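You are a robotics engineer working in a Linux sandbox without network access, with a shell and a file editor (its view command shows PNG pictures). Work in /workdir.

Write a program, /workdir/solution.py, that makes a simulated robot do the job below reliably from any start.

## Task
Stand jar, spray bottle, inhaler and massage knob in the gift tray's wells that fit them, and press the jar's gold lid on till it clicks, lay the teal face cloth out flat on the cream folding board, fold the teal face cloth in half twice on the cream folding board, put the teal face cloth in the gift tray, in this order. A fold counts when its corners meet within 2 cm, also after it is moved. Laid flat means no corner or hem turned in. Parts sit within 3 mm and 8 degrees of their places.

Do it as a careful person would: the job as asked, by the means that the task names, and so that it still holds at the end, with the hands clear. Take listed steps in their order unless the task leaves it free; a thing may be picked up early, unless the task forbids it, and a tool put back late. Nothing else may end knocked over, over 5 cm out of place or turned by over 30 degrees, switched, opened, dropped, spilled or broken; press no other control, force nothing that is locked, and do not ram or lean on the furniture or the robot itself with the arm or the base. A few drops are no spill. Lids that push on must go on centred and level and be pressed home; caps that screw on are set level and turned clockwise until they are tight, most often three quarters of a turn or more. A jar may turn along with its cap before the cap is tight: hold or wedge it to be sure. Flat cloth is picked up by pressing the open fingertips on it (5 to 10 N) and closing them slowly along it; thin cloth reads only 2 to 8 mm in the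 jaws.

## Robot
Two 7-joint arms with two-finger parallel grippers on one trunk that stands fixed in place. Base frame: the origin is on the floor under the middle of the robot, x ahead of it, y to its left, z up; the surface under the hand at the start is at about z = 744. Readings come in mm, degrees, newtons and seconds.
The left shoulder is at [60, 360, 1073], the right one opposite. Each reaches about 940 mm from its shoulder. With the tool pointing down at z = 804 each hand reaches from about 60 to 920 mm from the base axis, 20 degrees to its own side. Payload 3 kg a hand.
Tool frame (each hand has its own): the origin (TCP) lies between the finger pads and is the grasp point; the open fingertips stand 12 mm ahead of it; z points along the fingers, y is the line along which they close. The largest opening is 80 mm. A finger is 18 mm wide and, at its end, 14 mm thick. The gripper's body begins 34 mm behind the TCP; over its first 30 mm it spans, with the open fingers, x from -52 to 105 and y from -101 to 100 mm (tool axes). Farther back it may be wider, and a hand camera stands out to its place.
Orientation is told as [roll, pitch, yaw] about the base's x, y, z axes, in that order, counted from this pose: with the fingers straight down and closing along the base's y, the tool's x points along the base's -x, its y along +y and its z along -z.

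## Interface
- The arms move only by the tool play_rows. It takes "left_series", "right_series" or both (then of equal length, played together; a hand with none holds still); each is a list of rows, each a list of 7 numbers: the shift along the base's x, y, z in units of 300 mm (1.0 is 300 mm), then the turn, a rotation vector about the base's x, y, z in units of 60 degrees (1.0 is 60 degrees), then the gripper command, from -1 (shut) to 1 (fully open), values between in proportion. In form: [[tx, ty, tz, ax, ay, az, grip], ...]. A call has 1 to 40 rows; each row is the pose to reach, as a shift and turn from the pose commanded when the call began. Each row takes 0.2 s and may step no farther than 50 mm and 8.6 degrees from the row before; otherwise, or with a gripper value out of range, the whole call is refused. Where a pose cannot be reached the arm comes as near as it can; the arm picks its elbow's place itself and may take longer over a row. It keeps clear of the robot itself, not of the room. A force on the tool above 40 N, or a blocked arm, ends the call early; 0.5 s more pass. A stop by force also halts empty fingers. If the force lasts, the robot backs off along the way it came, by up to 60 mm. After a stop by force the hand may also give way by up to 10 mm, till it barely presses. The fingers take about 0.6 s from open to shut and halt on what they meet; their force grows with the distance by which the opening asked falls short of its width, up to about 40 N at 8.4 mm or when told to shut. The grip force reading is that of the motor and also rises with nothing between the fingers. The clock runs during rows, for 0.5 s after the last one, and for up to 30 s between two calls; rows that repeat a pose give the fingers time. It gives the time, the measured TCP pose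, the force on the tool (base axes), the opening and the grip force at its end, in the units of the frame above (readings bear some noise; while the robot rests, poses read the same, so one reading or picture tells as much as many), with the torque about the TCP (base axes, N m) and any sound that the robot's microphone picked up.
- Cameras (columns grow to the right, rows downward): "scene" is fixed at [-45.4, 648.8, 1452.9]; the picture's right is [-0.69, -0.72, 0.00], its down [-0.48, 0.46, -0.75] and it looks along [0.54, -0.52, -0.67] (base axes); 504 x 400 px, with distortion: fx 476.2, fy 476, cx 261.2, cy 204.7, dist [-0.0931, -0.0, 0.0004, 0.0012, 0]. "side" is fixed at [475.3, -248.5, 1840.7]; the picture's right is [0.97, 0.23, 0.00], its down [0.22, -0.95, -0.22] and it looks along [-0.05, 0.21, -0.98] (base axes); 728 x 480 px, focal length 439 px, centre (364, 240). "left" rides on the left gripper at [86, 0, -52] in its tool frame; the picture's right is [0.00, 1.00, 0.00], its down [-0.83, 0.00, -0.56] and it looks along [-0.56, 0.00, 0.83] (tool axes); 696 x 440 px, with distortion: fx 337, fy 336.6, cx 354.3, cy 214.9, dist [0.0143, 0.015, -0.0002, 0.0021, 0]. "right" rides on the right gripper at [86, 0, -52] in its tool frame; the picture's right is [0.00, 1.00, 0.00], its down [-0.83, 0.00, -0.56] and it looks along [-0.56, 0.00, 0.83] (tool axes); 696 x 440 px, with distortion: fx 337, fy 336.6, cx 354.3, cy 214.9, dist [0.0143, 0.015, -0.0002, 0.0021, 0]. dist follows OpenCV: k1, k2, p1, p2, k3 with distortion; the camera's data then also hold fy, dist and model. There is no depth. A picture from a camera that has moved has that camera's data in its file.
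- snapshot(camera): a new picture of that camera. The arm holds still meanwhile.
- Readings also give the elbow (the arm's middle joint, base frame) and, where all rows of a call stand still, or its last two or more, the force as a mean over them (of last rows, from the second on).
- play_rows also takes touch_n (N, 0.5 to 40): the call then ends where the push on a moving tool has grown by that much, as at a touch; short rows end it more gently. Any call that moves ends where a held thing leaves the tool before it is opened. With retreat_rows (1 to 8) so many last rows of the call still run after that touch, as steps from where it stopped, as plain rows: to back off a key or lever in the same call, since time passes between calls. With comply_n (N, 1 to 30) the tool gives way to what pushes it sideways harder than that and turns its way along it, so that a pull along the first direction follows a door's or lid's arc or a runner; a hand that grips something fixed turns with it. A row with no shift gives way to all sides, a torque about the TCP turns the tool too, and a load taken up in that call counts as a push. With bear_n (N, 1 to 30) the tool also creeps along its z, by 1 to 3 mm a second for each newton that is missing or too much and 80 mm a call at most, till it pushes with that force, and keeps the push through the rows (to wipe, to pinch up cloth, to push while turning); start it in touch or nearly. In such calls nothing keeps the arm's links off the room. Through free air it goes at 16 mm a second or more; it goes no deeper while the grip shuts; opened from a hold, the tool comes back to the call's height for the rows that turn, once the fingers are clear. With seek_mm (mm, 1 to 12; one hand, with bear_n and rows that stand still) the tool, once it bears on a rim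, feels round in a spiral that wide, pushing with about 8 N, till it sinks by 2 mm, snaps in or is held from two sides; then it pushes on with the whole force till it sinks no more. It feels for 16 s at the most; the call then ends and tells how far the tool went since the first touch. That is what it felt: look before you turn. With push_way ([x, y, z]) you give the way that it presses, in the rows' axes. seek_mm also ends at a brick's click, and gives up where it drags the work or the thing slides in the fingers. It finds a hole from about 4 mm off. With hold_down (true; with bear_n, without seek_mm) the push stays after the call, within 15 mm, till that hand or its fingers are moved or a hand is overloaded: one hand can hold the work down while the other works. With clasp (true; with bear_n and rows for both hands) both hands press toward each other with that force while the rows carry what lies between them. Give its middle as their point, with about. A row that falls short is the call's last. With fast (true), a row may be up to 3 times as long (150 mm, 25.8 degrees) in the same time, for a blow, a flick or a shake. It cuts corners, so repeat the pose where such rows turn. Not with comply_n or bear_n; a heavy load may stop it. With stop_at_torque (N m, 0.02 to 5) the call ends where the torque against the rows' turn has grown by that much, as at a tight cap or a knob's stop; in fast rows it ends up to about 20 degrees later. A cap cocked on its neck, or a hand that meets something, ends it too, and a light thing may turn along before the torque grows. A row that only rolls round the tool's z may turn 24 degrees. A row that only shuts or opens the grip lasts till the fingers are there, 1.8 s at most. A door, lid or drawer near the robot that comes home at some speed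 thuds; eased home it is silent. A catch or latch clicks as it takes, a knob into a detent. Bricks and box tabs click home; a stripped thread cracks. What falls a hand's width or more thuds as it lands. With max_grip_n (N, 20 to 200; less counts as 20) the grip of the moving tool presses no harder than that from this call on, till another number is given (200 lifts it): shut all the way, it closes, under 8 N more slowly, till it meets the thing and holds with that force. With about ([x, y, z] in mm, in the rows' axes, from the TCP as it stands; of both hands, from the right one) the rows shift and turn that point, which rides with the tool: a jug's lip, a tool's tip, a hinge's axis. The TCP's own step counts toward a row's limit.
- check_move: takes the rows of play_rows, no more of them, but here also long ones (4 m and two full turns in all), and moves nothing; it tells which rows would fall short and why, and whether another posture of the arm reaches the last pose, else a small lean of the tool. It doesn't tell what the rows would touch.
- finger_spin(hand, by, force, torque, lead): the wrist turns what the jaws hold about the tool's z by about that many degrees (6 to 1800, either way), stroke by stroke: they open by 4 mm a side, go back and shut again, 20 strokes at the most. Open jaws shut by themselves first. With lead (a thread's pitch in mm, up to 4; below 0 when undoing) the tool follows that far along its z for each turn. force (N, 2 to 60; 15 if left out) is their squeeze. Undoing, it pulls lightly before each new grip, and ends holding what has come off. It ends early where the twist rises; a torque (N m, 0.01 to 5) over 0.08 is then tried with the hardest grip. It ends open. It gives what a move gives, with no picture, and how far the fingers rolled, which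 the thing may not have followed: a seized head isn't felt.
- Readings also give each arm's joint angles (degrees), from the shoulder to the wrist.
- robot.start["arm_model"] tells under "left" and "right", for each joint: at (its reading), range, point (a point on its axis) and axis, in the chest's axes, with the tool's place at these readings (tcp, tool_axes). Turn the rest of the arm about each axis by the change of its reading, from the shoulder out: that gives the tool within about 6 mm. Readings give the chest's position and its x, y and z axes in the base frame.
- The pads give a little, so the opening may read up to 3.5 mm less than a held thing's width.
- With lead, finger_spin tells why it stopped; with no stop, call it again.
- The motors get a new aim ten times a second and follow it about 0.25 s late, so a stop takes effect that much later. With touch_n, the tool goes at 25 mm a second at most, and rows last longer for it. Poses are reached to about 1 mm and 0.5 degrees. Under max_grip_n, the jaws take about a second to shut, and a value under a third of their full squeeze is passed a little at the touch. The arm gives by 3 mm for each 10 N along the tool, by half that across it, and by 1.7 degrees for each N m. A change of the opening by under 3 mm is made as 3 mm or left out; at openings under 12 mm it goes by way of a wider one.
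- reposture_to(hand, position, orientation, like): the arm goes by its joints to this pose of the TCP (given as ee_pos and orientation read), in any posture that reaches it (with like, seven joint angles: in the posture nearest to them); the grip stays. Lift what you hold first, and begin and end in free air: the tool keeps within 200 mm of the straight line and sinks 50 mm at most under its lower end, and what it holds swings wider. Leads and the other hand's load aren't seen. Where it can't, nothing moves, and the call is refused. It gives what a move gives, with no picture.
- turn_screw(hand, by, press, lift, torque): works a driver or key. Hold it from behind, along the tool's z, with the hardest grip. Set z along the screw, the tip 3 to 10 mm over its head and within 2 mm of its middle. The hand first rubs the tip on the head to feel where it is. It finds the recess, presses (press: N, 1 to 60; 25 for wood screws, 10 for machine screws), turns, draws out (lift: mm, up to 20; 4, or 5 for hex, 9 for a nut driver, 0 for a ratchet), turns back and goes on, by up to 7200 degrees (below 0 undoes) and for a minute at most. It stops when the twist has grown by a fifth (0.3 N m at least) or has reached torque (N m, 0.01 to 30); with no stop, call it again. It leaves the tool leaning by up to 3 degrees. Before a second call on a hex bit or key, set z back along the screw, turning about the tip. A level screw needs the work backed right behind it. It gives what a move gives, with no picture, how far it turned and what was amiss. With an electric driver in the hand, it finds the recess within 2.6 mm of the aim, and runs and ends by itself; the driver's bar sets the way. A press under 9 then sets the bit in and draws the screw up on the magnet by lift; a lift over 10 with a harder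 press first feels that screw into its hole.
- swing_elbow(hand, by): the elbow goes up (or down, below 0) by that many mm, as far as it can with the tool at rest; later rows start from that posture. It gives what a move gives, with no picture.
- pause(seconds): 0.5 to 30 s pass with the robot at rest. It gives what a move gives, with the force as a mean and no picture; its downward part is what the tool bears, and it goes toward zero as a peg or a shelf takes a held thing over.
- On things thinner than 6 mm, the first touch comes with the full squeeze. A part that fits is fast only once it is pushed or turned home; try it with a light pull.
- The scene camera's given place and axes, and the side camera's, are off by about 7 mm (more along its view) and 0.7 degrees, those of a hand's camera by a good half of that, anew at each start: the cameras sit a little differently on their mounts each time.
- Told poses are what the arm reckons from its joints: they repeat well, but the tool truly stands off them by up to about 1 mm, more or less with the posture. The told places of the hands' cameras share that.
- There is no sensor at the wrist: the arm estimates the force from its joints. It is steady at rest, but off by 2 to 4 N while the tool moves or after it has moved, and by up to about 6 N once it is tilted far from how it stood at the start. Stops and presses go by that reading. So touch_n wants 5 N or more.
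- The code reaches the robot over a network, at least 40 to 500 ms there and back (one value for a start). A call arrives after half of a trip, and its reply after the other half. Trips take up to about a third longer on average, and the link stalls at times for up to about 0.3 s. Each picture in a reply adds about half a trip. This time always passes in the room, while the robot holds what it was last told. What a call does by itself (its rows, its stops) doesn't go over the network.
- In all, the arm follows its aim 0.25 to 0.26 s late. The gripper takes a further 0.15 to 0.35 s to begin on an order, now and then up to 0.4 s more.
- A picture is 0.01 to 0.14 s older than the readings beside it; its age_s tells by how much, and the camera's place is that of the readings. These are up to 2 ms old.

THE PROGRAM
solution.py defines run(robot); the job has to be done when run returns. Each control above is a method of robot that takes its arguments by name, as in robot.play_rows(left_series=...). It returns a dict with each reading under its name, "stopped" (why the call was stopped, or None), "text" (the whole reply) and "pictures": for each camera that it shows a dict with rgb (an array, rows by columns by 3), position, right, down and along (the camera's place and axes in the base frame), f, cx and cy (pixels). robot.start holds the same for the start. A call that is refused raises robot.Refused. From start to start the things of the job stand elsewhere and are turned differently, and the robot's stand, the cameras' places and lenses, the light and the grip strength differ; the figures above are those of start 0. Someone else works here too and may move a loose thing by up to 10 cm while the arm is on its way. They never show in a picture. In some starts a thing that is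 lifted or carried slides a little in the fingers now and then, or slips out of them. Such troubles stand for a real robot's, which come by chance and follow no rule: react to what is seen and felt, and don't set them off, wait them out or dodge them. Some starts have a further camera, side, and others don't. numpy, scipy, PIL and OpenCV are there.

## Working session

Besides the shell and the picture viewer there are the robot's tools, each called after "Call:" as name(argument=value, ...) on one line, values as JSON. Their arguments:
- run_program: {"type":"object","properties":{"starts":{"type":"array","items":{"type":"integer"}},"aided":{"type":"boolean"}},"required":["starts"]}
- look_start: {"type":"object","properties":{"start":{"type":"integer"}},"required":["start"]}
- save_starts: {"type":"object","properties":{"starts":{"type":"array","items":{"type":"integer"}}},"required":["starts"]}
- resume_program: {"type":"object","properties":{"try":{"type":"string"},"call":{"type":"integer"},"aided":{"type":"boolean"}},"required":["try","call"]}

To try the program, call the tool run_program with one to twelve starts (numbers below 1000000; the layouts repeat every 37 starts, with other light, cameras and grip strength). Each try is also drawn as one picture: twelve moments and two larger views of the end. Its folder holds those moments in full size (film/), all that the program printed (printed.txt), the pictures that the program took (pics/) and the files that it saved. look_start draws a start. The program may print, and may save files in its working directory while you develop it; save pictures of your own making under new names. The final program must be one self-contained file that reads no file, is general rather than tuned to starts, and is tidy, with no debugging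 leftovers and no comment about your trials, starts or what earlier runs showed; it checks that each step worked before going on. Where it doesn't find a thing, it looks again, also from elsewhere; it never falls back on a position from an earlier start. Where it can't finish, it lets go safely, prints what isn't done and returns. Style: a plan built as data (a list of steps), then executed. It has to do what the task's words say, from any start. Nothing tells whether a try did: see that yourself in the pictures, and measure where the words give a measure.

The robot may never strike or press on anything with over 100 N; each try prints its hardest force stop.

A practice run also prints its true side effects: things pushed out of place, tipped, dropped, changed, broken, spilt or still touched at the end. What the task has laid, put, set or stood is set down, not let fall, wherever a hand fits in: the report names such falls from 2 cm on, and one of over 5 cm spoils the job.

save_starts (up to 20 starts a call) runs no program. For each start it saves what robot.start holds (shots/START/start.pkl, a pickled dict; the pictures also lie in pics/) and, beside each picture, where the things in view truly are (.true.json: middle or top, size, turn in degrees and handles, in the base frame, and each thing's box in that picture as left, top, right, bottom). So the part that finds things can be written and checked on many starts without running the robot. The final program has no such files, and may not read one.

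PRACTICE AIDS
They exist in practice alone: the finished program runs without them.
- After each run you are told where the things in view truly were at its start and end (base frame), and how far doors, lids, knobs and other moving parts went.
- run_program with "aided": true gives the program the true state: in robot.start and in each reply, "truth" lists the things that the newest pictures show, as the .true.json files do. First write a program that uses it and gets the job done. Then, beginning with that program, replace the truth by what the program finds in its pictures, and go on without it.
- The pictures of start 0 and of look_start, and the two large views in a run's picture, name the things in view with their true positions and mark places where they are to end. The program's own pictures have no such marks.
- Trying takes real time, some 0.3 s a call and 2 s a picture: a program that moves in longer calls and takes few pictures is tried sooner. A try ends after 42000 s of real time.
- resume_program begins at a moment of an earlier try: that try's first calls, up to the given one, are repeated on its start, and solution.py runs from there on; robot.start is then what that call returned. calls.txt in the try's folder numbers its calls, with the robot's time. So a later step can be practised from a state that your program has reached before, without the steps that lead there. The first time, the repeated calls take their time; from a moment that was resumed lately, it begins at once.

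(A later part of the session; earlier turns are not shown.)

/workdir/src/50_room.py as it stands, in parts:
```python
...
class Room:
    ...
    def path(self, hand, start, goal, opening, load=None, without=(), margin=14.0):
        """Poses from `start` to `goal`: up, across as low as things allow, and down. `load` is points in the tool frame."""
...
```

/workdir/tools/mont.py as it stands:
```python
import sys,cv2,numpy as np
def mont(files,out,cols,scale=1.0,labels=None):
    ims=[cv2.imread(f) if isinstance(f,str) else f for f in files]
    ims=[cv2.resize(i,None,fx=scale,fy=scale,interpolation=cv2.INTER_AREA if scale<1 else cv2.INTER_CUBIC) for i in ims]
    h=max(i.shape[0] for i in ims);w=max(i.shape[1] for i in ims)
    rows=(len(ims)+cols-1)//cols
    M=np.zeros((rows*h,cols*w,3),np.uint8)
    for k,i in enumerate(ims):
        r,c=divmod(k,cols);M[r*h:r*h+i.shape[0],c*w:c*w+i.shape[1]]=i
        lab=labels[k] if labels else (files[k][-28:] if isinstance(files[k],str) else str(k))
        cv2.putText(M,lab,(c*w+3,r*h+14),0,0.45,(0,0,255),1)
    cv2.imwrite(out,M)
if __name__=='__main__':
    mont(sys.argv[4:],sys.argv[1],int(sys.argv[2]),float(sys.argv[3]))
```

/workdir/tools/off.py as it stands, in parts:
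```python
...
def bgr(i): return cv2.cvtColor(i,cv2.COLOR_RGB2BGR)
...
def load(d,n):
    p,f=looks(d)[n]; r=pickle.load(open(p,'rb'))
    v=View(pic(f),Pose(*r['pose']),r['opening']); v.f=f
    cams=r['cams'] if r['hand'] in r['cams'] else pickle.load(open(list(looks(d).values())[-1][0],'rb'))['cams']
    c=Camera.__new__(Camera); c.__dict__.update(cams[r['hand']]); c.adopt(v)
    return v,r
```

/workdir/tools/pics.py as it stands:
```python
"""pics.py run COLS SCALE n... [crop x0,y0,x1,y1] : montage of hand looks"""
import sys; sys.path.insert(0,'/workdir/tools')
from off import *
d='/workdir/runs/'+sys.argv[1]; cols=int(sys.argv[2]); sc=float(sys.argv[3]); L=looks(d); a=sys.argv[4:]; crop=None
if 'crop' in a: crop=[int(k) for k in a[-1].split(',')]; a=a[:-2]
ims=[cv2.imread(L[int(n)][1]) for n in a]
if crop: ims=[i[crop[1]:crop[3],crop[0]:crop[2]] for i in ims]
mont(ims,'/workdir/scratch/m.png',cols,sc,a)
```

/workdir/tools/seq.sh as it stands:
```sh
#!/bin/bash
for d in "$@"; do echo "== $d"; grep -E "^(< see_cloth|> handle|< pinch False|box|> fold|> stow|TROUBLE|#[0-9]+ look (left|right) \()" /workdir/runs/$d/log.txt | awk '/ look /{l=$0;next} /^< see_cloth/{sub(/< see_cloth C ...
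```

View /workdir/scratch/m.png

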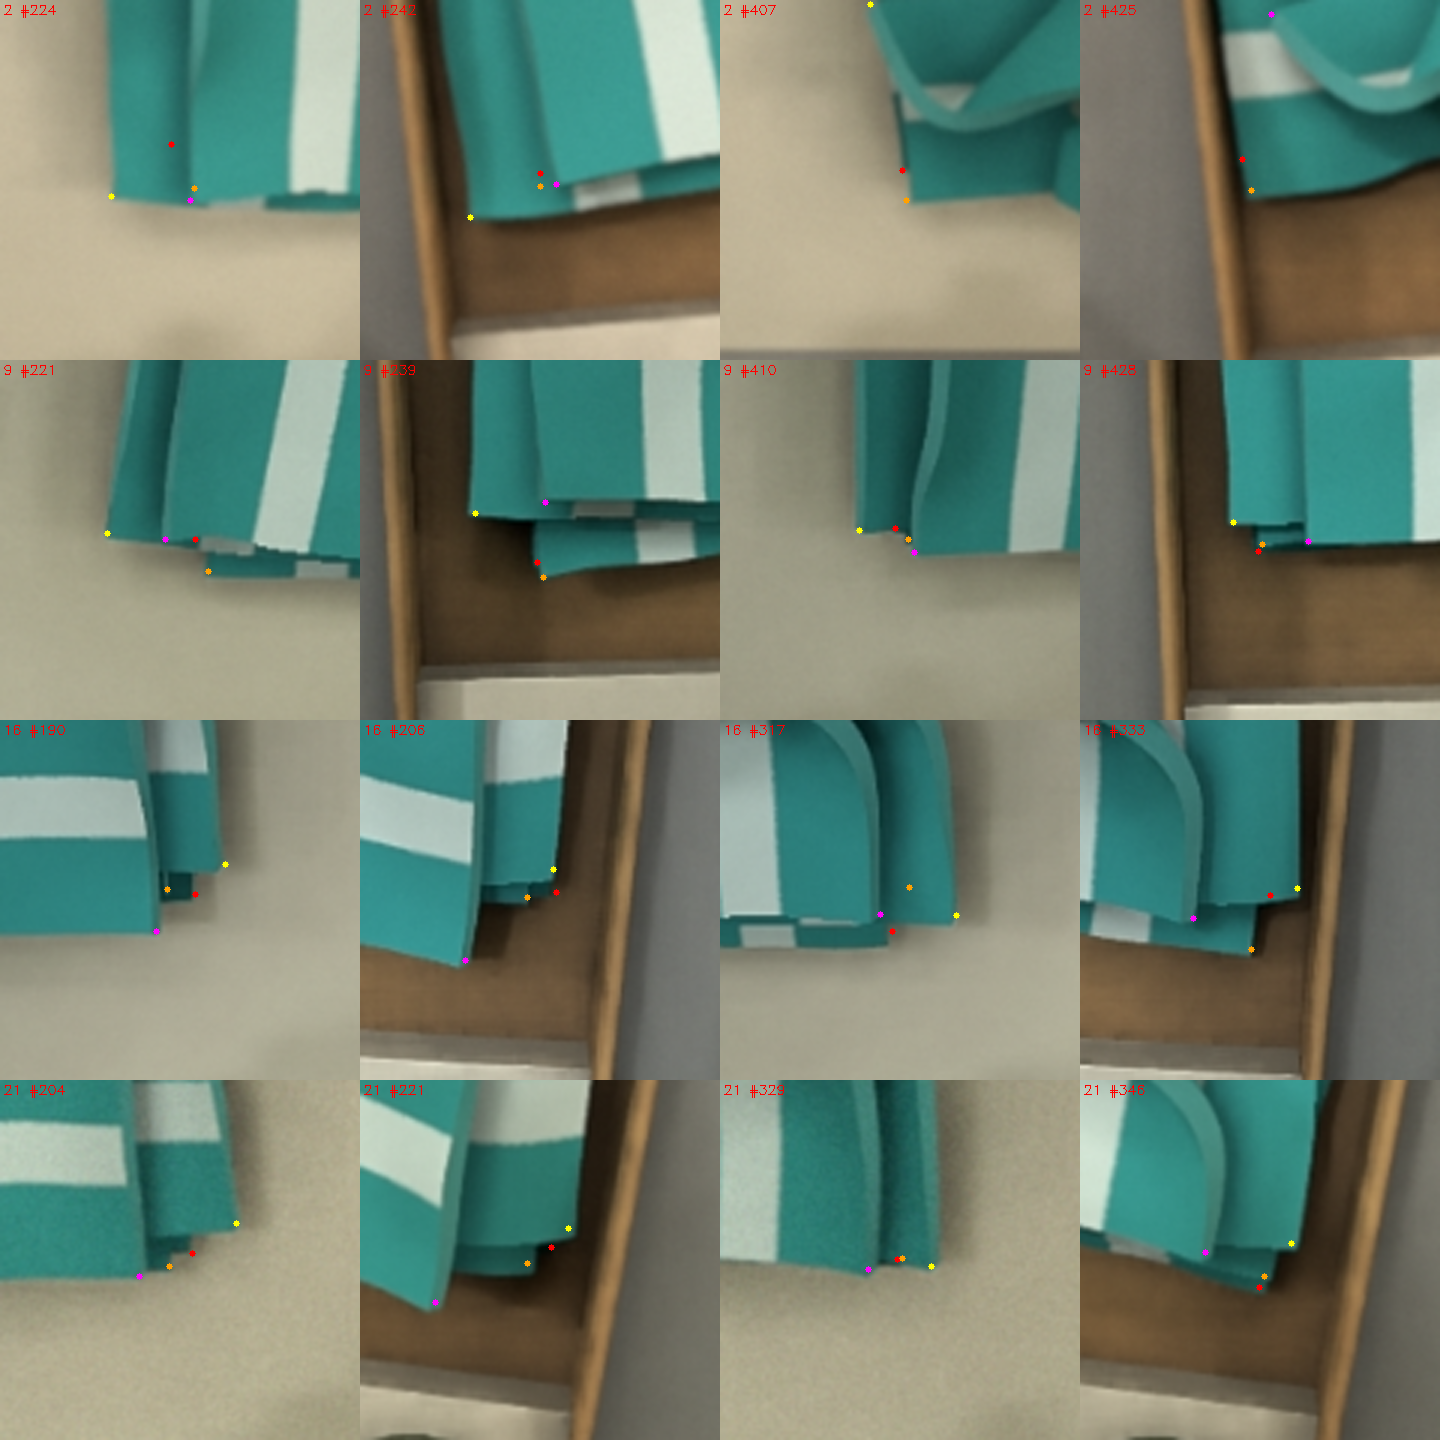

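```bash
cd /workdir; for s in 9 12 24; do echo "=== $s"; awk '/^> pack massage/{p=1} /^> pack gold/{p=0} p' runs/023_start$s/log.txt | sed -E 's/ J\[[^]]*\]//; s/ \+[0-9]+s//; s/\(\[\[.*//' | cut -c1-190 | head -150; done
```

```text
=== 9
> pack massage knob
> next_transfer massage knob
< next_transfer (massage knob, [442.4 -45.6 744. ], G(0,left,0,10))
> take massage knob G(0,left,0,10)
#65 [102.5] 12  R [329.9, -480.1, 1099.7] [0.2, -0.2, -0.1] w79.8 g0.1 F[-0.4, -1.3, -0.2] 
#66 [105.6] 12  L [665.9, 477.1, 840.2] [0.1, 0.1, 10.1] w53.0 g0.0 F[1.4, 0.5, 0.8] 
#67 look left 
> search_thing massage knob
> search function [ 93.9 403. ] massage knob
#68 [107.1] 4  L [666.3, 477.9, 947.7] [0.1, 0.0, 10.1] w53.0 g0.2 F[0.6, -0.9, 0.9] 
#69 [108.9] 6  L [659.2, 477.0, 970.8] [-0.2, 11.9, 0.1] w80.0 g0.0 F[0.4, -1.1, 0.9] 
#70 look left 
< search True
< search_thing None
< take False
> next_transfer massage knob
< next_transfer (massage knob, [442.4 -45.6 744. ], G(0,left,0,0))
> take massage knob G(0,left,0,0)
#71 [111.1] 6  L [660.8, 402.6, 839.8] [0.3, 0.0, -0.1] w53.0 g0.2 F[1.0, -0.9, 1.1] 
#72 look left 
> search_thing massage knob
> search function [ 88.7 328.3] massage knob
#73 [112.6] 4  L [660.7, 403.2, 959.8] [0.3, -0.1, -0.1] w53.0 g0.1 F[1.0, -0.2, 1.6] 
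#74 [114.2] 5  L [654.0, 402.6, 970.8] [-0.3, 12.1, -0.1] w80.0 g0.0 F[0.6, -0.4, -1.3] 
#75 look left 
< search True
< search_thing None
< take False
> next_transfer massage knob
< next_transfer (massage knob, [442.4 -45.6 744. ], G(1,left,0,30))
> take massage knob G(1,left,0,30)
#76 [117.4] 10  L [659.8, 400.0, 839.5] [0.2, 0.0, 30.1] w53.0 g0.0 F[0.5, 0.1, 0.6] 
#77 look left 
> search_thing massage knob
> search function [ 86.8 326.1] massage knob
#78 [118.8] 3  L [659.7, 399.6, 912.0] [0.2, 0.0, 30.0] w53.0 g0.0 F[0.3, -0.4, -1.2] 
#79 [120.9] 8  L [651.4, 401.2, 971.2] [0.0, 12.2, 0.1] w80.0 g0.2 F[2.3, -2.5, -0.7] 
#80 look left 
< search True
< search_thing None
< take False
> next_transfer massage knob
< next_transfer (massage knob, [442.4 -45.6 744. ], G(2,left,0,-30))
> take massage knob G(2,left,0,-30)
#81 [124.3] 10  L [661.2, 401.3, 839.6] [0.2, -0.1, -29.8] w53.0 g0.1 F[0.1, -0.6, 1.0] 
#82 look left 
> search_thing massage knob
> search function [ 88.8 326.9] massage knob
#83 [125.7] 3  L [661.9, 401.2, 911.9] [0.2, -0.1, -29.9] w53.0 g0.1 F[0.7, 0.3, -0.5] 
#84 [127.8] 8  L [654.1, 400.8, 970.7] [-0.2, 12.2, 0.0] w80.0 g0.0 F[0.4, -0.3, 0.7] 
#85 look left 
< search True
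< search_thing None
< take False
> next_transfer massage knob
< next_transfer (massage knob, [442.4 -45.6 744. ], G(3,left,0,60))
> take massage knob G(3,left,0,60)
#86 [131.4] 12  L [658.9, 399.0, 840.2] [0.0, -0.1, 60.0] w53.0 g0.0 F[-0.2, -0.5, 0.6] 
#87 look left 
> search_thing massage knob
> search function [ 86.7 324.7] massage knob
#88 [132.4] 1  L [658.6, 398.8, 859.6] [0.0, -0.1, 59.8] w53.0 g0.0 F[2.2, -0.3, 0.7] 
#89 [135.4] 12  L [652.5, 400.0, 972.3] [-0.2, 11.6, 0.0] w80.0 g0.1 F[1.1, -0.5, -0.2] 
#90 look left 
< search True
< search_thing None
< take False
> next_transfer massage knob
< next_transfer (massage knob, [442.4 -45.6 744. ], G(3,left,0,-60))
> take massage knob G(3,left,0,-60)
#91 [139.0] 12  L [659.3, 399.5, 840.6] [0.2, 0.1, -59.9] w53.0 g0.0 F[0.6, 0.1, 0.3] 
#92 look left 
> search_thing massage knob
> search function [ 87.5 325.3] massage knob
#93 [139.9] 1  L [659.3, 399.5, 860.0] [0.1, 0.1, -59.9] w53.0 g0.0 F[0.5, 1.2, 0.8] 
#94 [142.9] 12  L [653.0, 399.3, 970.9] [-0.2, 12.2, 0.1] w80.0 g0.0 F[0.8, -0.2, 0.6] 
#95 look left 
< search True
< search_thing None
< take False
> next_transfer massage knob
< next_transfer (massage knob, [442.4 -45.6 744. ], G(4,left,0,90))
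> take massage knob G(4,left,0,90)
#96 [147.8] 17  L [659.0, 399.4, 840.3] [0.4, 0.1, 89.9] w53.0 g0.0 F[0.2, -0.4, 1.5] 
#97 look left 
> search_thing massage knob
> search function [ 86.4 324.6] massage knob
#98 [148.8] 1  L [658.9, 399.6, 854.0] [0.4, 0.1, 89.7] w53.0 g0.1 F[0.8, 0.6, -0.4] 
#99 [152.5] 16  L [651.5, 398.5, 972.0] [0.0, 11.7, 0.0] w80.0 g0.1 F[0.6, -1.0, 1.0] 
#100 look left 
< search True
< search_thing None
< take False
> next_transfer massage knob
< next_transfer (massage knob, [442.4 -45.6 744. ], G(5,left,0,-90))
> take massage knob G(5,left,0,-90)
#101 [157.0] 17  L [660.0, 399.9, 839.9] [-0.4, 0.3, -89.8] w53.0 g0.0 F[0.0, -0.7, 1.3] 
#102 look left 
> search_thing massage knob
> search function [ 87.4 325.1] massage knob
#103 [157.9] 1  L [660.0, 399.7, 852.6] [-0.4, 0.3, -89.8] w53.0 g0.1 F[1.3, 0.3, 0.7] 
#104 [161.7] 16  L [652.8, 399.2, 972.0] [0.3, 11.7, 0.1] w80.0 g0.1 F[0.8, -0.7, -0.3] 
#105 look left 
< search True
< search_thing None
< take False
> next_transfer massage knob
< next_transfer (massage knob, [442.4 -45.6 744. ], G(6,left,0,-120))
> take massage knob G(6,left,0,-120)
#106 [167.0] 21  L [660.0, 400.4, 839.8] [-0.1, 0.0, -120.3] w53.0 g0.1 F[0.8, -0.3, -0.3] 
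#107 look left 
> search_thing massage knob
> search function [ 88.  326.3] massage knob
#108 [167.9] 1  L [660.6, 400.8, 850.7] [-0.2, 0.0, -120.2] w53.0 g0.1 F[0.4, -0.6, -0.9] 
#109 [172.4] 20  L [652.9, 401.1, 971.0] [0.0, 12.4, 0.0] w80.0 g0.1 F[-0.4, -0.6, 0.4] 
#110 look left 
< search True
< search_thing None
< take False
> next_transfer massage knob
< next_transfer (massage knob, [442.4 -45.6 744. ], G(8,left,0,-150))
> take massage knob G(8,left,0,-150)
#111 [178.5] 25  L [660.2, 399.0, 840.0] [0.2, -0.2, -150.2] w53.0 g0.0 F[0.5, 0.3, 0.8] 
#112 look left 
> search_thing massage knob
> search function [ 88.3 325. ] massage knob
#113 [179.4] 1  L [660.1, 399.0, 848.9] [0.1, -0.2, -150.1] w53.0 g0.0 F[-0.7, -1.2, 0.0] 
#114 [184.9] 25  L [654.1, 399.6, 971.3] [-0.1, 12.2, 0.0] w80.0 g0.1 F[1.2, -0.8, 0.2] 
#115 look left 
< search True
< search_thing None
< take False
> next_transfer massage knob
< next_transfer (massage knob, [442.4 -45.6 744. ], G(5,left,10,0))
> take massage knob G(5,left,10,0)
#116 [187.8] 9  L [660.6, 400.8, 841.6] [0.2, -10.2, -0.1] w53.0 g0.0 F[1.3, -0.4, -0.2] 
#117 look left 
> search_thing massage knob
> search function [ 88.1 325.9] massage knob
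#118 [189.3] 4  L [660.2, 400.3, 934.6] [0.2, -10.2, -0.1] w53.0 g0.2 F[-0.6, 0.8, -0.1] 
#119 [191.3] 7  L [653.5, 400.5, 971.3] [0.1, 12.2, 0.2] w80.0 g0.0 F[-0.2, -1.4, 0.7] 
#120 look left 
< search True
< search_thing None
< take False
> next_transfer massage knob
< next_transfer (massage knob, [442.4 -45.6 744. ], G(6,left,10,30))
> take massage knob G(6,left,10,30)
#121 [194.5] 10  L [659.1, 399.5, 842.1] [-0.1, -10.2, 30.1] w53.0 g0.0 F[1.5, 0.1, -0.5] 
#122 look left 
=== 12
> pack massage knob
> next_transfer massage knob
< next_transfer (massage knob, None, G(0,left,0,10))
> take massage knob G(0,left,0,10)
#107 [189.1] 18  L [764.3, 488.0, 840.6] [-0.2, -0.2, 10.4] w53.0 g0.1 F[-1.0, -0.2, 1.5] 
#108 look left 
#109 [191.2] 2  L [764.5, 486.4, 814.6] [0.4, 0.1, 9.8] w53.0 g0.0 F[-0.4, 0.7, 1.6] 
#110 [193.1] 2 {'touch_n': 9} L [765.0, 487.3, 789.6] [-0.2, 0.0, 9.9] w53.0 g0.1 F[-1.5, 0.9, 1.3] 
#111 [195.2] 1  L [764.9, 487.4, 789.6] [-0.2, 0.0, 9.9] w35.5 g42.6 F[-1.4, 0.9, 1.2] 
#112 look left 
< take True
> put_in_well
> carry [569.9 -94.8 744. ] 70 ()
#113 [200.4] 22  L [603.8, 7.5, 854.3] [0.1, 0.2, -31.1] w6.6 g0.0 F[0.7, -0.9, -0.7] stopped in row 18 (left hand): the held thing left the tool; the commanded pose is now the measured one
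#114 [202.1] 1  L [603.8, 7.5, 854.6] [0.2, 0.2, -31.2] w49.1 g0.1 F[-1.2, -0.4, 1.0] 
#115 [203.7] 3  L [603.4, 7.5, 905.2] [0.2, 0.1, -31.2] w49.1 g0.1 F[-0.3, -0.5, -0.1] 
> search_thing massage knob
> search function [ -69.2 -168. ] massage knob
#116 [204.9] 1  L [603.7, 7.2, 918.8] [0.2, 0.2, -31.2] w49.1 g0.1 F[-1.5, 0.5, -0.6] 
#117 [207.2] 7  L [637.5, 8.0, 959.5] [-0.3, 21.9, -0.1] w80.0 g0.1 F[-2.0, -0.9, 0.3] 
#118 look left 
< search True
< search_thing None
< carry None
< put_in_well False
> next_transfer massage knob
TROUBLE no hand finds room to move the massage knob
=== 24
> pack massage knob
> next_transfer massage knob
< next_transfer (massage knob, [491.8 105.9 744. ], G(0,right,0,30))
> take massage knob G(0,right,0,30)
#119 [206.6] 21  L [328.8, 558.9, 1100.1] [-0.1, -0.2, -0.2] w80.1 g0.0 F[0.2, -0.9, 1.1] 
#120 [210.7] 16  R [537.4, 5.6, 844.4] [0.1, 0.0, 29.8] w53.0 g0.0 F[1.1, -0.4, 2.3] 
#121 look right 
> search_thing massage knob
> search function [ -84.3 -220. ] massage knob
#122 [212.2] 1  R [537.6, 5.8, 858.0] [0.1, -0.1, 29.8] w53.0 g0.1 F[0.2, -0.9, -0.7] 
#123 [216.2] 16  R [329.4, -479.6, 1100.1] [-0.2, -0.1, 0.3] w80.1 g0.1 F[2.0, 0.0, -0.6] 
#124 [220.5] 17  L [571.9, 5.6, 959.9] [0.4, 21.7, 0.0] w80.1 g0.1 F[-0.1, 0.1, 0.4] 
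#125 look left 
< search True
< search_thing None
< take False
> next_transfer massage knob
TROUBLE no hand finds room to move the massage knob
```

```bash
cd /workdir; python3 tools/pics.py 023_start9 3 0.7 67 70 72 75 77 82; cp scratch/m.png scratch/a.png; python3 - <<'E'
import sys; sys.path.insert(0,'/workdir/tools')
from off import *
ims=[];labs=[]
for d,ns in (('023_start9',(67,70,72,77)),('023_start12',(118,)),('023_start24',(121,125))):
    d='/workdir/runs/'+d
    for n in ns:
        v,r=load(d,n); ims.append(bgr(v.rgb)); labs.append(f'{d[-2:]} {n}')
        print(n,[t for t in r['truth'] if 'knob' in t['name']])
mont(ims,'/workdir/scratch/m.png',3,0.75,labs)
E
python3 - <<'E'
import pickle,glob,os
for s in (9,24):
  for f in sorted(glob.glob(f'/workdir/runs/023_start{s}/v*.pkl'))[:32]:
    r=pickle.load(open(f,'rb')); print(s,os.path.basename(f),r['clock'],[(t['centre'],t.get('tilt')) for t in r['truth'] if 'knob' in t['name']])
E
```

```text
67 [{'name': 'wooden massage knob', 'centre': [665.0, 400.0, 758.0], 'size': [37.0, 37.0, 58.0], 'yaw': 8.0, 'tilt': 84, 'foot_top_z': [729.0, 787.0]}]
70 [{'name': 'wooden massage knob', 'centre': [664.0, 403.0, 756.0], 'size': [37.0, 37.0, 58.0], 'yaw': 12.0, 'tilt': 81, 'foot_top_z': [726.0, 786.0]}]
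72 [{'name': 'wooden massage knob', 'centre': [664.0, 403.0, 756.0], 'size': [37.0, 37.0, 58.0], 'yaw': 12.0, 'tilt': 81, 'foot_top_z': [726.0, 786.0]}]
77 [{'name': 'wooden massage knob', 'centre': [664.0, 403.0, 756.0], 'size': [37.0, 37.0, 58.0], 'yaw': 12.0, 'tilt': 81, 'foot_top_z': [726.0, 786.0]}]
118 [{'name': 'wooden massage knob', 'centre': [570.0, -33.0, 756.0], 'size': [37.0, 37.0, 58.0], 'yaw': -35.0, 'tilt': 81, 'foot_top_z': [728.0, 784.0]}]
121 [{'name': 'wooden massage knob', 'centre': [599.0, 484.0, 769.0], 'size': [37.0, 37.0, 58.0], 'yaw': -91.0, 'tilt': 0, 'foot_top_z': [740.0, 798.0]}]
125 [{'name': 'wooden massage knob', 'centre': [599.0, 484.0, 769.0], 'size': [37.0, 37.0, 58.0], 'yaw': -91.0, 'tilt': 0, 'foot_top_z': [740.0, 798.0]}]
9 v002.pkl 1.4 [([666.0, 478.0, 769.0], 0)]
9 v003.pkl 1.4 [([666.0, 478.0, 769.0], 0)]
9 v006.pkl 6.0 [([666.0, 478.0, 769.0], 0)]
9 v008.pkl 8.8 [([666.0, 478.0, 769.0], 0)]
9 v011.pkl 17.2 [([666.0, 478.0, 769.0], 0)]
9 v013.pkl 20.1 [([666.0, 478.0, 769.0], 0)]
9 v015.pkl 24.9 [([666.0, 478.0, 769.0], 0)]
9 v017.pkl 27.9 [([666.0, 478.0, 769.0], 0)]
9 v021.pkl 31.8 [([666.0, 478.0, 769.0], 0)]
9 v023.pkl 36.8 [([666.0, 478.0, 769.0], 0)]
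9 v028.pkl 42.0 [([666.0, 478.0, 769.0], 0)]
9 v031.pkl 45.3 [([666.0, 478.0, 769.0], 0)]
9 v033.pkl 49.8 [([666.0, 478.0, 769.0], 0)]
9 v037.pkl 54.3 [([666.0, 478.0, 769.0], 0)]
9 v039.pkl 60.1 [([666.0, 478.0, 769.0], 0)]
9 v044.pkl 65.5 [([666.0, 478.0, 769.0], 0)]
9 v047.pkl 68.7 [([666.0, 478.0, 769.0], 0)]
9 v050.pkl 79.6 [([666.0, 478.0, 769.0], 0)]
9 v054.pkl 83.7 [([666.0, 478.0, 769.0], 0)]
9 v056.pkl 89.4 [([666.0, 478.0, 769.0], 0)]
9 v061.pkl 94.9 [([666.0, 478.0, 769.0], 0)]
9 v064.pkl 98.9 [([666.0, 478.0, 769.0], 0)]
9 v067.pkl 105.6 [([665.0, 400.0, 758.0], 84)]
9 v070.pkl 108.9 [([664.0, 403.0, 756.0], 81)]
9 v072.pkl 111.1 [([664.0, 403.0, 756.0], 81)]
9 v075.pkl 114.2 [([664.0, 403.0, 756.0], 81)]
9 v077.pkl 117.4 [([664.0, 403.0, 756.0], 81)]
9 v080.pkl 120.9 [([664.0, 403.0, 756.0], 81)]
9 v082.pkl 124.3 [([664.0, 403.0, 756.0], 81)]
9 v085.pkl 127.8 [([664.0, 403.0, 756.0], 81)]
9 v087.pkl 131.4 [([664.0, 403.0, 756.0], 81)]
9 v090.pkl 135.4 [([664.0, 403.0, 756.0], 81)]
24 v002.pkl 2.1 [([599.0, 484.0, 769.0], 0)]
24 v003.pkl 2.1 [([599.0, 484.0, 769.0], 0)]
24 v006.pkl 8.6 [([599.0, 484.0, 769.0], 0)]
24 v008.pkl 12.0 [([599.0, 484.0, 769.0], 0)]
24 v011.pkl 21.1 [([599.0, 484.0, 769.0], 0)]
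24 v013.pkl 24.7 [([599.0, 484.0, 769.0], 0)]
24 v015.pkl 29.8 [([599.0, 484.0, 769.0], 0)]
24 v017.pkl 33.4 [([599.0, 484.0, 769.0], 0)]
24 v021.pkl 38.8 [([599.0, 484.0, 769.0], 0)]
24 v027.pkl 47.8 [([599.0, 484.0, 769.0], 0)]
24 v029.pkl 51.2 [([599.0, 484.0, 769.0], 0)]
24 v033.pkl 56.6 [([599.0, 484.0, 769.0], 0)]
24 v035.pkl 62.3 [([599.0, 484.0, 769.0], 0)]
24 v040.pkl 69.0 [([599.0, 484.0, 769.0], 0)]
24 v043.pkl 72.5 [([599.0, 484.0, 769.0], 0)]
24 v045.pkl 77.8 [([599.0, 484.0, 769.0], 0)]
24 v049.pkl 83.7 [([599.0, 484.0, 769.0], 0)]
24 v055.pkl 95.9 [([599.0, 484.0, 769.0], 0)]
24 v057.pkl 99.2 [([599.0, 484.0, 769.0], 0)]
24 v061.pkl 104.6 [([599.0, 484.0, 769.0], 0)]
24 v063.pkl 109.2 [([599.0, 484.0, 769.0], 0)]
24 v071.pkl 124.1 [([599.0, 484.0, 769.0], 0)]
24 v075.pkl 130.1 [([599.0, 484.0, 769.0], 0)]
24 v077.pkl 133.9 [([599.0, 484.0, 769.0], 0)]
24 v082.pkl 141.0 [([599.0, 484.0, 769.0], 0)]
24 v085.pkl 145.8 [([599.0, 484.0, 769.0], 0)]
24 v088.pkl 154.1 [([599.0, 484.0, 769.0], 0)]
24 v092.pkl 159.4 [([599.0, 484.0, 769.0], 0)]
24 v098.pkl 171.4 [([599.0, 484.0, 769.0], 0)]
24 v100.pkl 173.2 [([599.0, 484.0, 769.0], 0)]
24 v102.pkl 175.7 [([599.0, 484.0, 769.0], 0)]
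24 v104.pkl 178.7 [([599.0, 484.0, 769.0], 0)]
```

View /workdir/scratch/m.png

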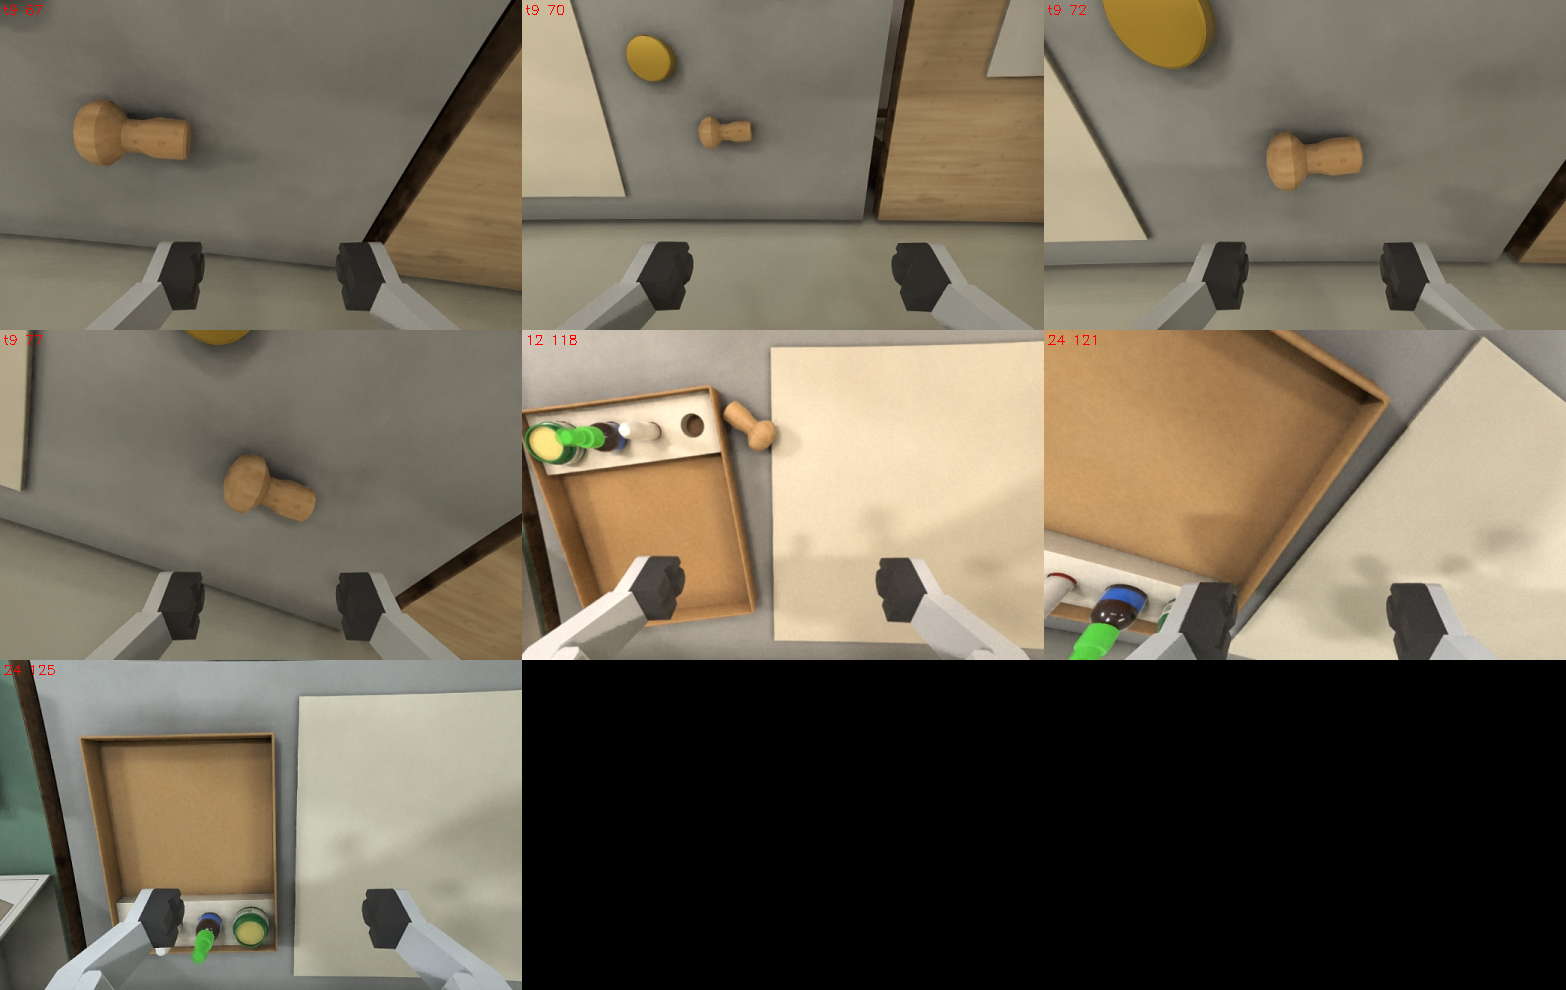

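```bash
cd /workdir; for d in runs/0{09,10,11,12,13,14,23}_*; do n=$(grep -c "^> pack" $d/log.txt 2>/dev/null); [ "$n" -gt 0 ] 2>/dev/null && echo "$d packs $n: $(awk '/^> pack/{t=$3" "$4} /^> lay_flat/{t="cloth"} /left the tool/{printf "[DROP %s %s] ", t,$1} /^inhand/{if($NF>1.5||$NF<-1.5) printf "[slide %s %s] ",t,$NF} /^> search_thing/{if(!s[t]++) printf "[search %s] ",t}' $d/log.txt)"; done; grep -h "force" runs/023_start{7,14,16}/log.txt | grep -v touch_n | cut -c1-330
```

```text
runs/013_start0 packs 5: 
runs/013_start1 packs 5: 
runs/013_start17 packs 5: [DROP gold lid #93] [search gold lid] 
runs/013_start28 packs 5: [search ] [DROP jar  #28] [search jar ] 
runs/013_start34 packs 5: [DROP jar  #22] [search jar ] [DROP cloth #172] 
runs/013_start8 packs 5: 
runs/014_start0 packs 5: 
runs/014_start1 packs 5: [DROP cloth #197] 
runs/014_start17 packs 5: [slide massage knob 7.0] [slide gold lid 3.5] 
runs/014_start26 packs 5: [DROP cloth #123] [DROP cloth #166] 
runs/014_start28 packs 5: [slide spray bottle 3.0] [search gold lid] 
runs/014_start34 packs 5: [DROP jar  #22] [search jar ] [slide jar  -2.0] [DROP cloth #187] 
runs/023_start12 packs 5: [DROP massage knob #113] [search massage knob] [DROP gold lid #125] [search gold lid] [slide gold lid 7.5] 
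runs/023_start14 packs 5: [DROP cloth #399] 
runs/023_start16 packs 5: [slide gold lid 2.0] 
runs/023_start2 packs 5: [slide massage knob 4.5] 
runs/023_start21 packs 5: [DROP gold lid #86] [search gold lid] 
runs/023_start24 packs 5: [DROP jar  #22] [search jar ] [DROP spray bottle #50] [search spray bottle] [slide spray bottle 3.5] [DROP inhaler  #93] [search inhaler ] [search massage knob] [slide gold lid 3.0] 
runs/023_start26 packs 5: 
runs/023_start28 packs 5: [DROP jar  #22] [search jar ] 
runs/023_start3 packs 5: 
runs/023_start5 packs 5: 
runs/023_start7 packs 5: [DROP cloth #217] 
runs/023_start9 packs 5: [search massage knob] 
#464 [1173.1 +8s] 5  L [390.9, 245.3, 1050.7] [0.2, -0.8, -85.1] w3.6 g43.2 F[0.9, -18.5, -1.3] J[10, -35, 9, 155, 7, 60, -72] R [389.4, 7.6, 1053.6] [1.4, 0.4, -31.6] w2.8 g27.5 F[-1.3, 17.8, 0.2] J[30, -9, 18, 132, 4, 56, 77] stopped in row 2 (left hand): the force on the tool passed its limit at 48 N (the readings are from af
#479 [1128.5 +18s] 6 {'bear_n': 6} L [468.4, 451.4, 759.0] [4.1, 0.0, -97.4] w28.1 g0.1 F[-0.7, -1.3, 2.7] J[-15, 22, 3, 152, 8, 2, -117] R [425.2, 188.3, 760.6] [-3.7, 0.0, 82.9] w18.2 g0.2 F[0.4, 0.0, 2.6] J[49, 46, 8, 100, -16, 34, -15] stopped in row 4 (left hand): the force on the tool passed its limit at 40 N (the readings
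#166 [330.4 +14s] 6 {'bear_n': 6} L [367.9, 433.2, 758.6] [5.0, 0.1, -89.7] w22.2 g0.1 F[-1.5, -0.1, 4.0] J[-22, 18, 10, 169, 12, -12, -113] R [373.1, 162.2, 759.1] [-5.2, 0.0, 91.6] w22.6 g0.3 F[0.3, 0.9, 2.9] J[26, 47, 34, 110, -52, 36, 2] stopped in row 4 (left hand): the force on the tool passed its limit at 40 N (the readin
```

```bash
cd /workdir; tools/seq.sh 023_start3 023_start5 023_start26 023_start14 | cut -c1-150
```

```text
== 023_start3
#147 (area 0.22 whole True [619.9 445.8]145/-125 [495.9 291. ]124/34)
    H(89,l[614.3 444.8]-170 n9)
#161 (area 0.58 whole True [524.9 -48.1]17/107 [712.2 327. ]-165/-75 [564.9 278.5]10/-80)
    H(197,r[503.8  35. ]-5 l[707.4 325.5]-115 n7)
#181 (area 0.54 whole True [549.8 157.7]-56/34 [717.9 -81.1]128/38 [570.1  94.3]69/-21)
    H(166,l[557.6 146.1]34 r[709.3 -70.1]38 n7)
#201 (area 1.00 whole True [500.  -53.8]92/2 [795.3 -58.3]88/178 [506.5 244.7]-95/-5 [802.4 230.5]-94/176)
> fold_once
    H(189,l[506.2 230.8]-3 r[500.3 -39.8]-1 n6)
#219 (area 0.51 whole True [786.9 -62.5]90/180 [791.4 234.2]-88/-178)
box [[635.6 -65.2]
> fold_again
    H(inf,l[758.2 -67.2]89 n0)
== 023_start5
#205 (area 0.23 whole True [676.1 443.6]131/-139)
    H(93,l[670.4 444.1]176 n9)
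#219 (area 0.52 whole True [518.  -60.7]16/106 [759.2 271. ]-173/-83 [768.  226.4]-165/105 [672. 266.]-9/-99)
    H(160,r[614.3 -32.5]105 l[756.8 264.8]-130 n7)
#239 (area 0.74 whole True [555.5  94. ]37/-53 [ 725.1 -144.7]39/129 [788.2 269.9]-143/-53 [829.5 -70.7]-144/126)
    H(165,l[563.8  82.8]37 r[ 716.3 -133.8]39 n7)
#259 (area 1.00 whole True [565.9 205.8]-1/-91 [555.2 -89.7]-6/84 [860.3 192.5]177/-93 [853. -99.]180/90)
> fold_once
    H(200,l[565.4 191.8]-3 r[555.7 -75.7]-2 n6)
#277 (area 0.51 whole True [704.3 201.5]0/-90 [686.6 -92.2]-7/83 [853.5 196.3]180/-90 [ 836.3 -101.5]180/90)
box [[ 685.6  -94.9]
> fold_again
    H(196,l[810.7 199.3]-93 n6)
#289 (area 0.28 whole True )
box [[692.8 -80.6]
> stow
    H(147,r[833.4 -90.7]87 n9)
#307 (area 0.28 whole True )
box [[107.5 -80.5]
#313 (area 0.28 whole True )
#315 (area 0.28 whole True )
#317 (area 0.28 whole True )
#319 (area 0.28 whole True )
#321 (area 0.28 whole True )
#323 (area 0.28 whole True )
#325 (area 0.28 whole True )
#327 (area 0.28 whole True )
#329 (area 0.28 whole True )
#331 (area 0.28 whole True )
#333 (area 0.27 whole True )
#335 (area 0.28 whole True )
#337 (area 0.28 whole True )
#339 (area 0.28 whole True )
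#341 (area 0.28 whole True )
#343 (area 0.28 whole True )
#345 (area 0.28 whole True )
#347 (area 0.28 whole True )
#349 (area 0.28 whole True )
#351 (area 0.28 whole True )
== 023_start26
#117 (area 0.25 whole True [549.  519.4]124/34)
    H(106,l[550.  524.9]79 n9)
#131 (area 0.46 whole True [488.  198.7]24/114 [650.5 245.2]81/171)
    H(189,r[576.3 245.5]110 l[713.2 527.6]-140 n7)
#153 (area 0.45 whole True [650.1  41.3]55/145 [771.  162.2]110/-160)
    H(308,r[709.8 118.8]135 l[685.8 432.8]-95 n7)
< pinch False
#162 (area 0.45 whole True [649.8  41.9]54/144 [770.9 161.3]110/-160)
    H(371,r[709.8 119.5]135 l[687.8 434.3]-100 n7)
< pinch False
#171 (area 0.46 whole True [649.8  40.4]54/144 [771.9 161.3]113/-157)
    H(93,l[766.7 163.4]158 n9)
#187 (area 0.33 whole True [566.1 510.6]11/-79 [718.4 317.6]72/162 [718.6 529.5]-171/-81)
    H(87,l[570.8 507.4]-34 n9)
#201 (area 0.31 whole True [563.  252.8]154/64 [733.5 458.1]101/-169 [705.3 532.7]-64/-154 [535.8 265. ]-21/69 [515
    H(345,l[719.7 455.6]101 r[540.8 278.1]-21 n7)
#221 (area 0.57 whole True [573.6 248.4]-68/22 [802.8 108. ]178/88 [791.3 406.8]169/-101)
    H(506,l[781.8 404.3]-135 r[586.6 253.7]-68 n7)
#241 (area 0.47 whole True [575.5 254.2]-49/41 [589.6 313.5]33/-57 [783.3  83.9]34/124 [806.6 100.8]-143/127)
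    H(459,l[764.8 415.7]-100 r[586.1 263.4]-49 n7)
#261 (area 0.35 whole True [788.9 130.5]179/89)
    H(85,l[785.  134.6]134 n9)
#275 (area 0.40 whole True [534.5 218.5]107/17 [669.5 316. ]87/177 [580.  225.7]93/-177 [720.8 537.4]138/-132 [705.
    H(237,r[502.8 298.4]25 l[718.8 542.6]-135 n7)
#297 (area 0.37 whole True [776.4 161.9]-155/115 [697.1 440.5]-168/-78 [648.3  39.5]136/46 [670.6 435.1]9/-81)
    H(240,l[718.8 343.4]-165 r[646.8  45.2]85 n7)
< pinch False
#309 (area 0.37 whole True [776.2 162.2]-156/114 [696.1 440.9]-167/-77 [671.4 436.9]7/-83)
    H(304,l[718.8 343.4]-165 r[646.8  45.8]85 n7)
< pinch False
#318 (area 0.37 whole True [776.3 162.1]-156/114 [697.8 440.3]-169/-79 [649.5  39.3]139/49 [670.3 434.7]11/-79)
    H(64,l[694.7 435.6]-124 n9)
#332 (area 0.48 whole True [687.  534.8]-13/-103 [711.4 530.5]176/-94)
    H(377,r[501.3 230.9]95 l[706.7 527.9]-125 n7)
#352 (area 0.41 whole True [574.6 221.5]65/-25 [688.9 476.2]-141/-51 [737.1 125.3]-152/118)
    H(357,l[678.  467.5]-51 r[580.4 234.2]-25 n7)
#372 (area 1.01 whole True [516.9 101.5]95/5 [811.4 107.1]89/179 [512.8 398.5]-92/-2 [808.2 401. ]-90/180)
> fold_once
    H(335,l[513.  384.5]0 r[516.7 115.5]1 n6)
#390 (area 0.51 whole True [811.1 106. ]91/-179 [801.1 402.9]-88/-178)
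box [[660.9  96.8]
> fold_again
    H(inf,l[767.5 100.8]92 n0)
== 023_start14
#106 (area 0.25 whole True [457.6 835.7]-163/-73 [528.4 728.6]108/-162 [414.4 828.2]-2/-92)
    H(88,l[523.4 731.2]153 n9)
#120 (area 0.54 whole True [392.5 216.7]-2/88 [597.  572.3]-165/-75 [466.1 502. ]-16/-106 [541.5 559. ]9/-81)
    H(244,l[462.2 488.6]-16 r[393.  230.7]-2 n7)
#140 (area 1.00 whole True [425.6 460. ]-1/-91 [413.4 163.5]-2/88 [720.7 446.2]176/-94 [709.5 155.1]-179/91)
> fold_once
    H(211,l[425. 446.]-3 r[414.  177.5]-2 n6)
#158 (area 0.51 whole True [543.4 160.5]-3/87 [720.8 445.9]175/-95 [693.7 151.3]180/90 [573.7 458.8]-6/-96)
box [[540.7 159.8]
> fold_again
    H(257,l[647.9 149.5]85 n6)
#170 (area 0.39 whole True [572.7 459.3]-3/-93 [721.3 448.5]175/-95)
box [[545.2 171.8]
#174 (area 0.39 whole True [572.4 459.4]-2/-92 [721.3 449.1]174/-96)
    H(90,l[576.2 455.2]-47 n9)
#190 (area 0.35 whole True [644.2 494.3]106/-164 [502. 343.]177/87 [386.2 374. ]-27/63 [609.  598.6]-50/-140)
    H(352,l[598.3 589.5]-50 r[502.6 357. ]177 n7)
#210 (area 0.51 whole True [521.  442.7]5/-85 [525.8 149.3]-3/87 [671.7 449.5]179/-91 [686.7 154.3]-172/98)
    H(286,l[522.4 428.8]5 r[526.4 163.3]-3 n7)
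#230 (area 0.96 whole True [422.5 461.6]-1/-91 [409.2 165.5]-2/88 [704.8 153.5]178/88)
    H(302,l[422.4 447.6]-1 r[409.6 179.5]-2 n7)
#250 (area 1.00 whole True [417.  458.1]-1/-91 [407.7 161. ]-2/88 [712.8 448.6]178/-92 [705.  158.5]-179/91)
> fold_once
    H(256,l[416.5 444.1]-2 r[408.1 175. ]-0 n6)
#271 (area 0.51 whole True [563.4 459.4]-2/-92 [549.  155.8]0/90 [711.3 450.1]177/-93)
box [[543.8 155.5]
> fold_again
    H(207,l[636.8 150.6]87 n6)
#283 (area 0.26 whole True )
box [[549.6 297.6]
> stow
    H(96,l[683.5 442.1]-93 n9)
#299 (area 0.26 whole True [444.7  77.8]0/-90)
box [[ 60.6 -82.6]
#303 (area 0.26 whole True [444.7  77.8]0/-90)
    H(170,l[448.7  73.8]-45 n9)
#319 (area 0.23 whole True [619.  587.3]-79/-169)
    H(84,l[615.9 582.6]-124 n9)
#333 (area 0.34 whole True [439.2 449.6]-64/26 [593.1 584.5]-59/-149 [521.5 310.8]128/38)
    H(78,l[444.5 447.7]-19 n9)
#347 (area 0.41 whole True [618.5 374.9]-149/121 [481.5 311.8]19/109 [511.2 592.3]-20/-110 [655.8 547.3]161/-109)
    H(231,l[506.4 579.1]-20 r[477. 325.]19 n7)
#367 (area 0.58 whole True [686.6 449.3]175/-95 [445.5 349. ]42/-48 [555.6 144.6]4/94 [680.2 148.3]180/90)
    H(275,l[672.7 450.6]-95 r[455.8 358.4]-48 n7)
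#390 (area 0.90 whole True [425.4 155.2]95/5 [720.4 167.5]93/-177 [419.4 390.2]-85/5 [713.2 437.8]-90/180)
    H(352,l[420.7 376.3]5 r[424.  169.1]5 n7)
#411 (area 0.62 whole True [345.1 402.2]57/-33 [408.  496.4]-117/-27)
    H(87,l[409.7 491. ]-72 n9)
#425 (area 0.41 whole True [510.3 276.1]145/55 [420.6 342.7]-35/55)
    H(479,l[549.  599.8]-25 r[428.5 354.2]-35 n7)
#448 (area 0.55 whole True [478.5 356.6]34/-56 [710.8 473.6]164/-106 [648.7 115.3]39/129 [520.  242.5]-21/69 [674.4
    H(190,l[669.8 472.2]-19 r[524.9 255.7]-21 n7)
#471 (area 0.96 whole True [454.1 467.5]-7/-97 [408.2 175.4]-7/83 [718. 444.]-179/-89 [703.  149.3]177/87)
    H(295,l[452.3 453.6]-7 r[409.9 189.3]-7 n7)
#491 (area 1.00 whole True [439.8 469.8]-4/-94 [397.9 181. ]-14/76 [691.6 141.5]174/84 [729.6 435.7]172/-98)
    H(211,l[630.  445.5]-100 r[401.3 181.6]30 n7)
#512 (area 0.54 whole True [430.5 405.1]37/-53 [591.5 167.4]37/127 [649.1 210.1]-151/119)
    H(318,l[438.8 393.8]37 r[583.  178.5]37 n7)
#532 (area 1.00 whole True [403.3 444.8]1/-89 [414.6 148.1]1/91 [698.  451.3]-178/-88 [709.6 158.2]-178/92)
> fold_once
    H(208,l[403.8 430.8]1 r[414.1 162.1]2 n6)
#550 (area 0.50 whole True [545.4 453.4]-2/-92 [546.  152.8]0/90 [686.  155.1]-174/96 [694.5 449.8]180/-90)
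box [[539.6 151.8]
> fold_again
    H(196,l[630.7 150.5]89 n6)
#562 (area 0.26 whole True )
box [[539.1 289.2]
> stow
    H(77,l[677.7 438.8]-91 n9)
#578 (area 0.27 whole True )
box [[ 66.8 -80.7]
```

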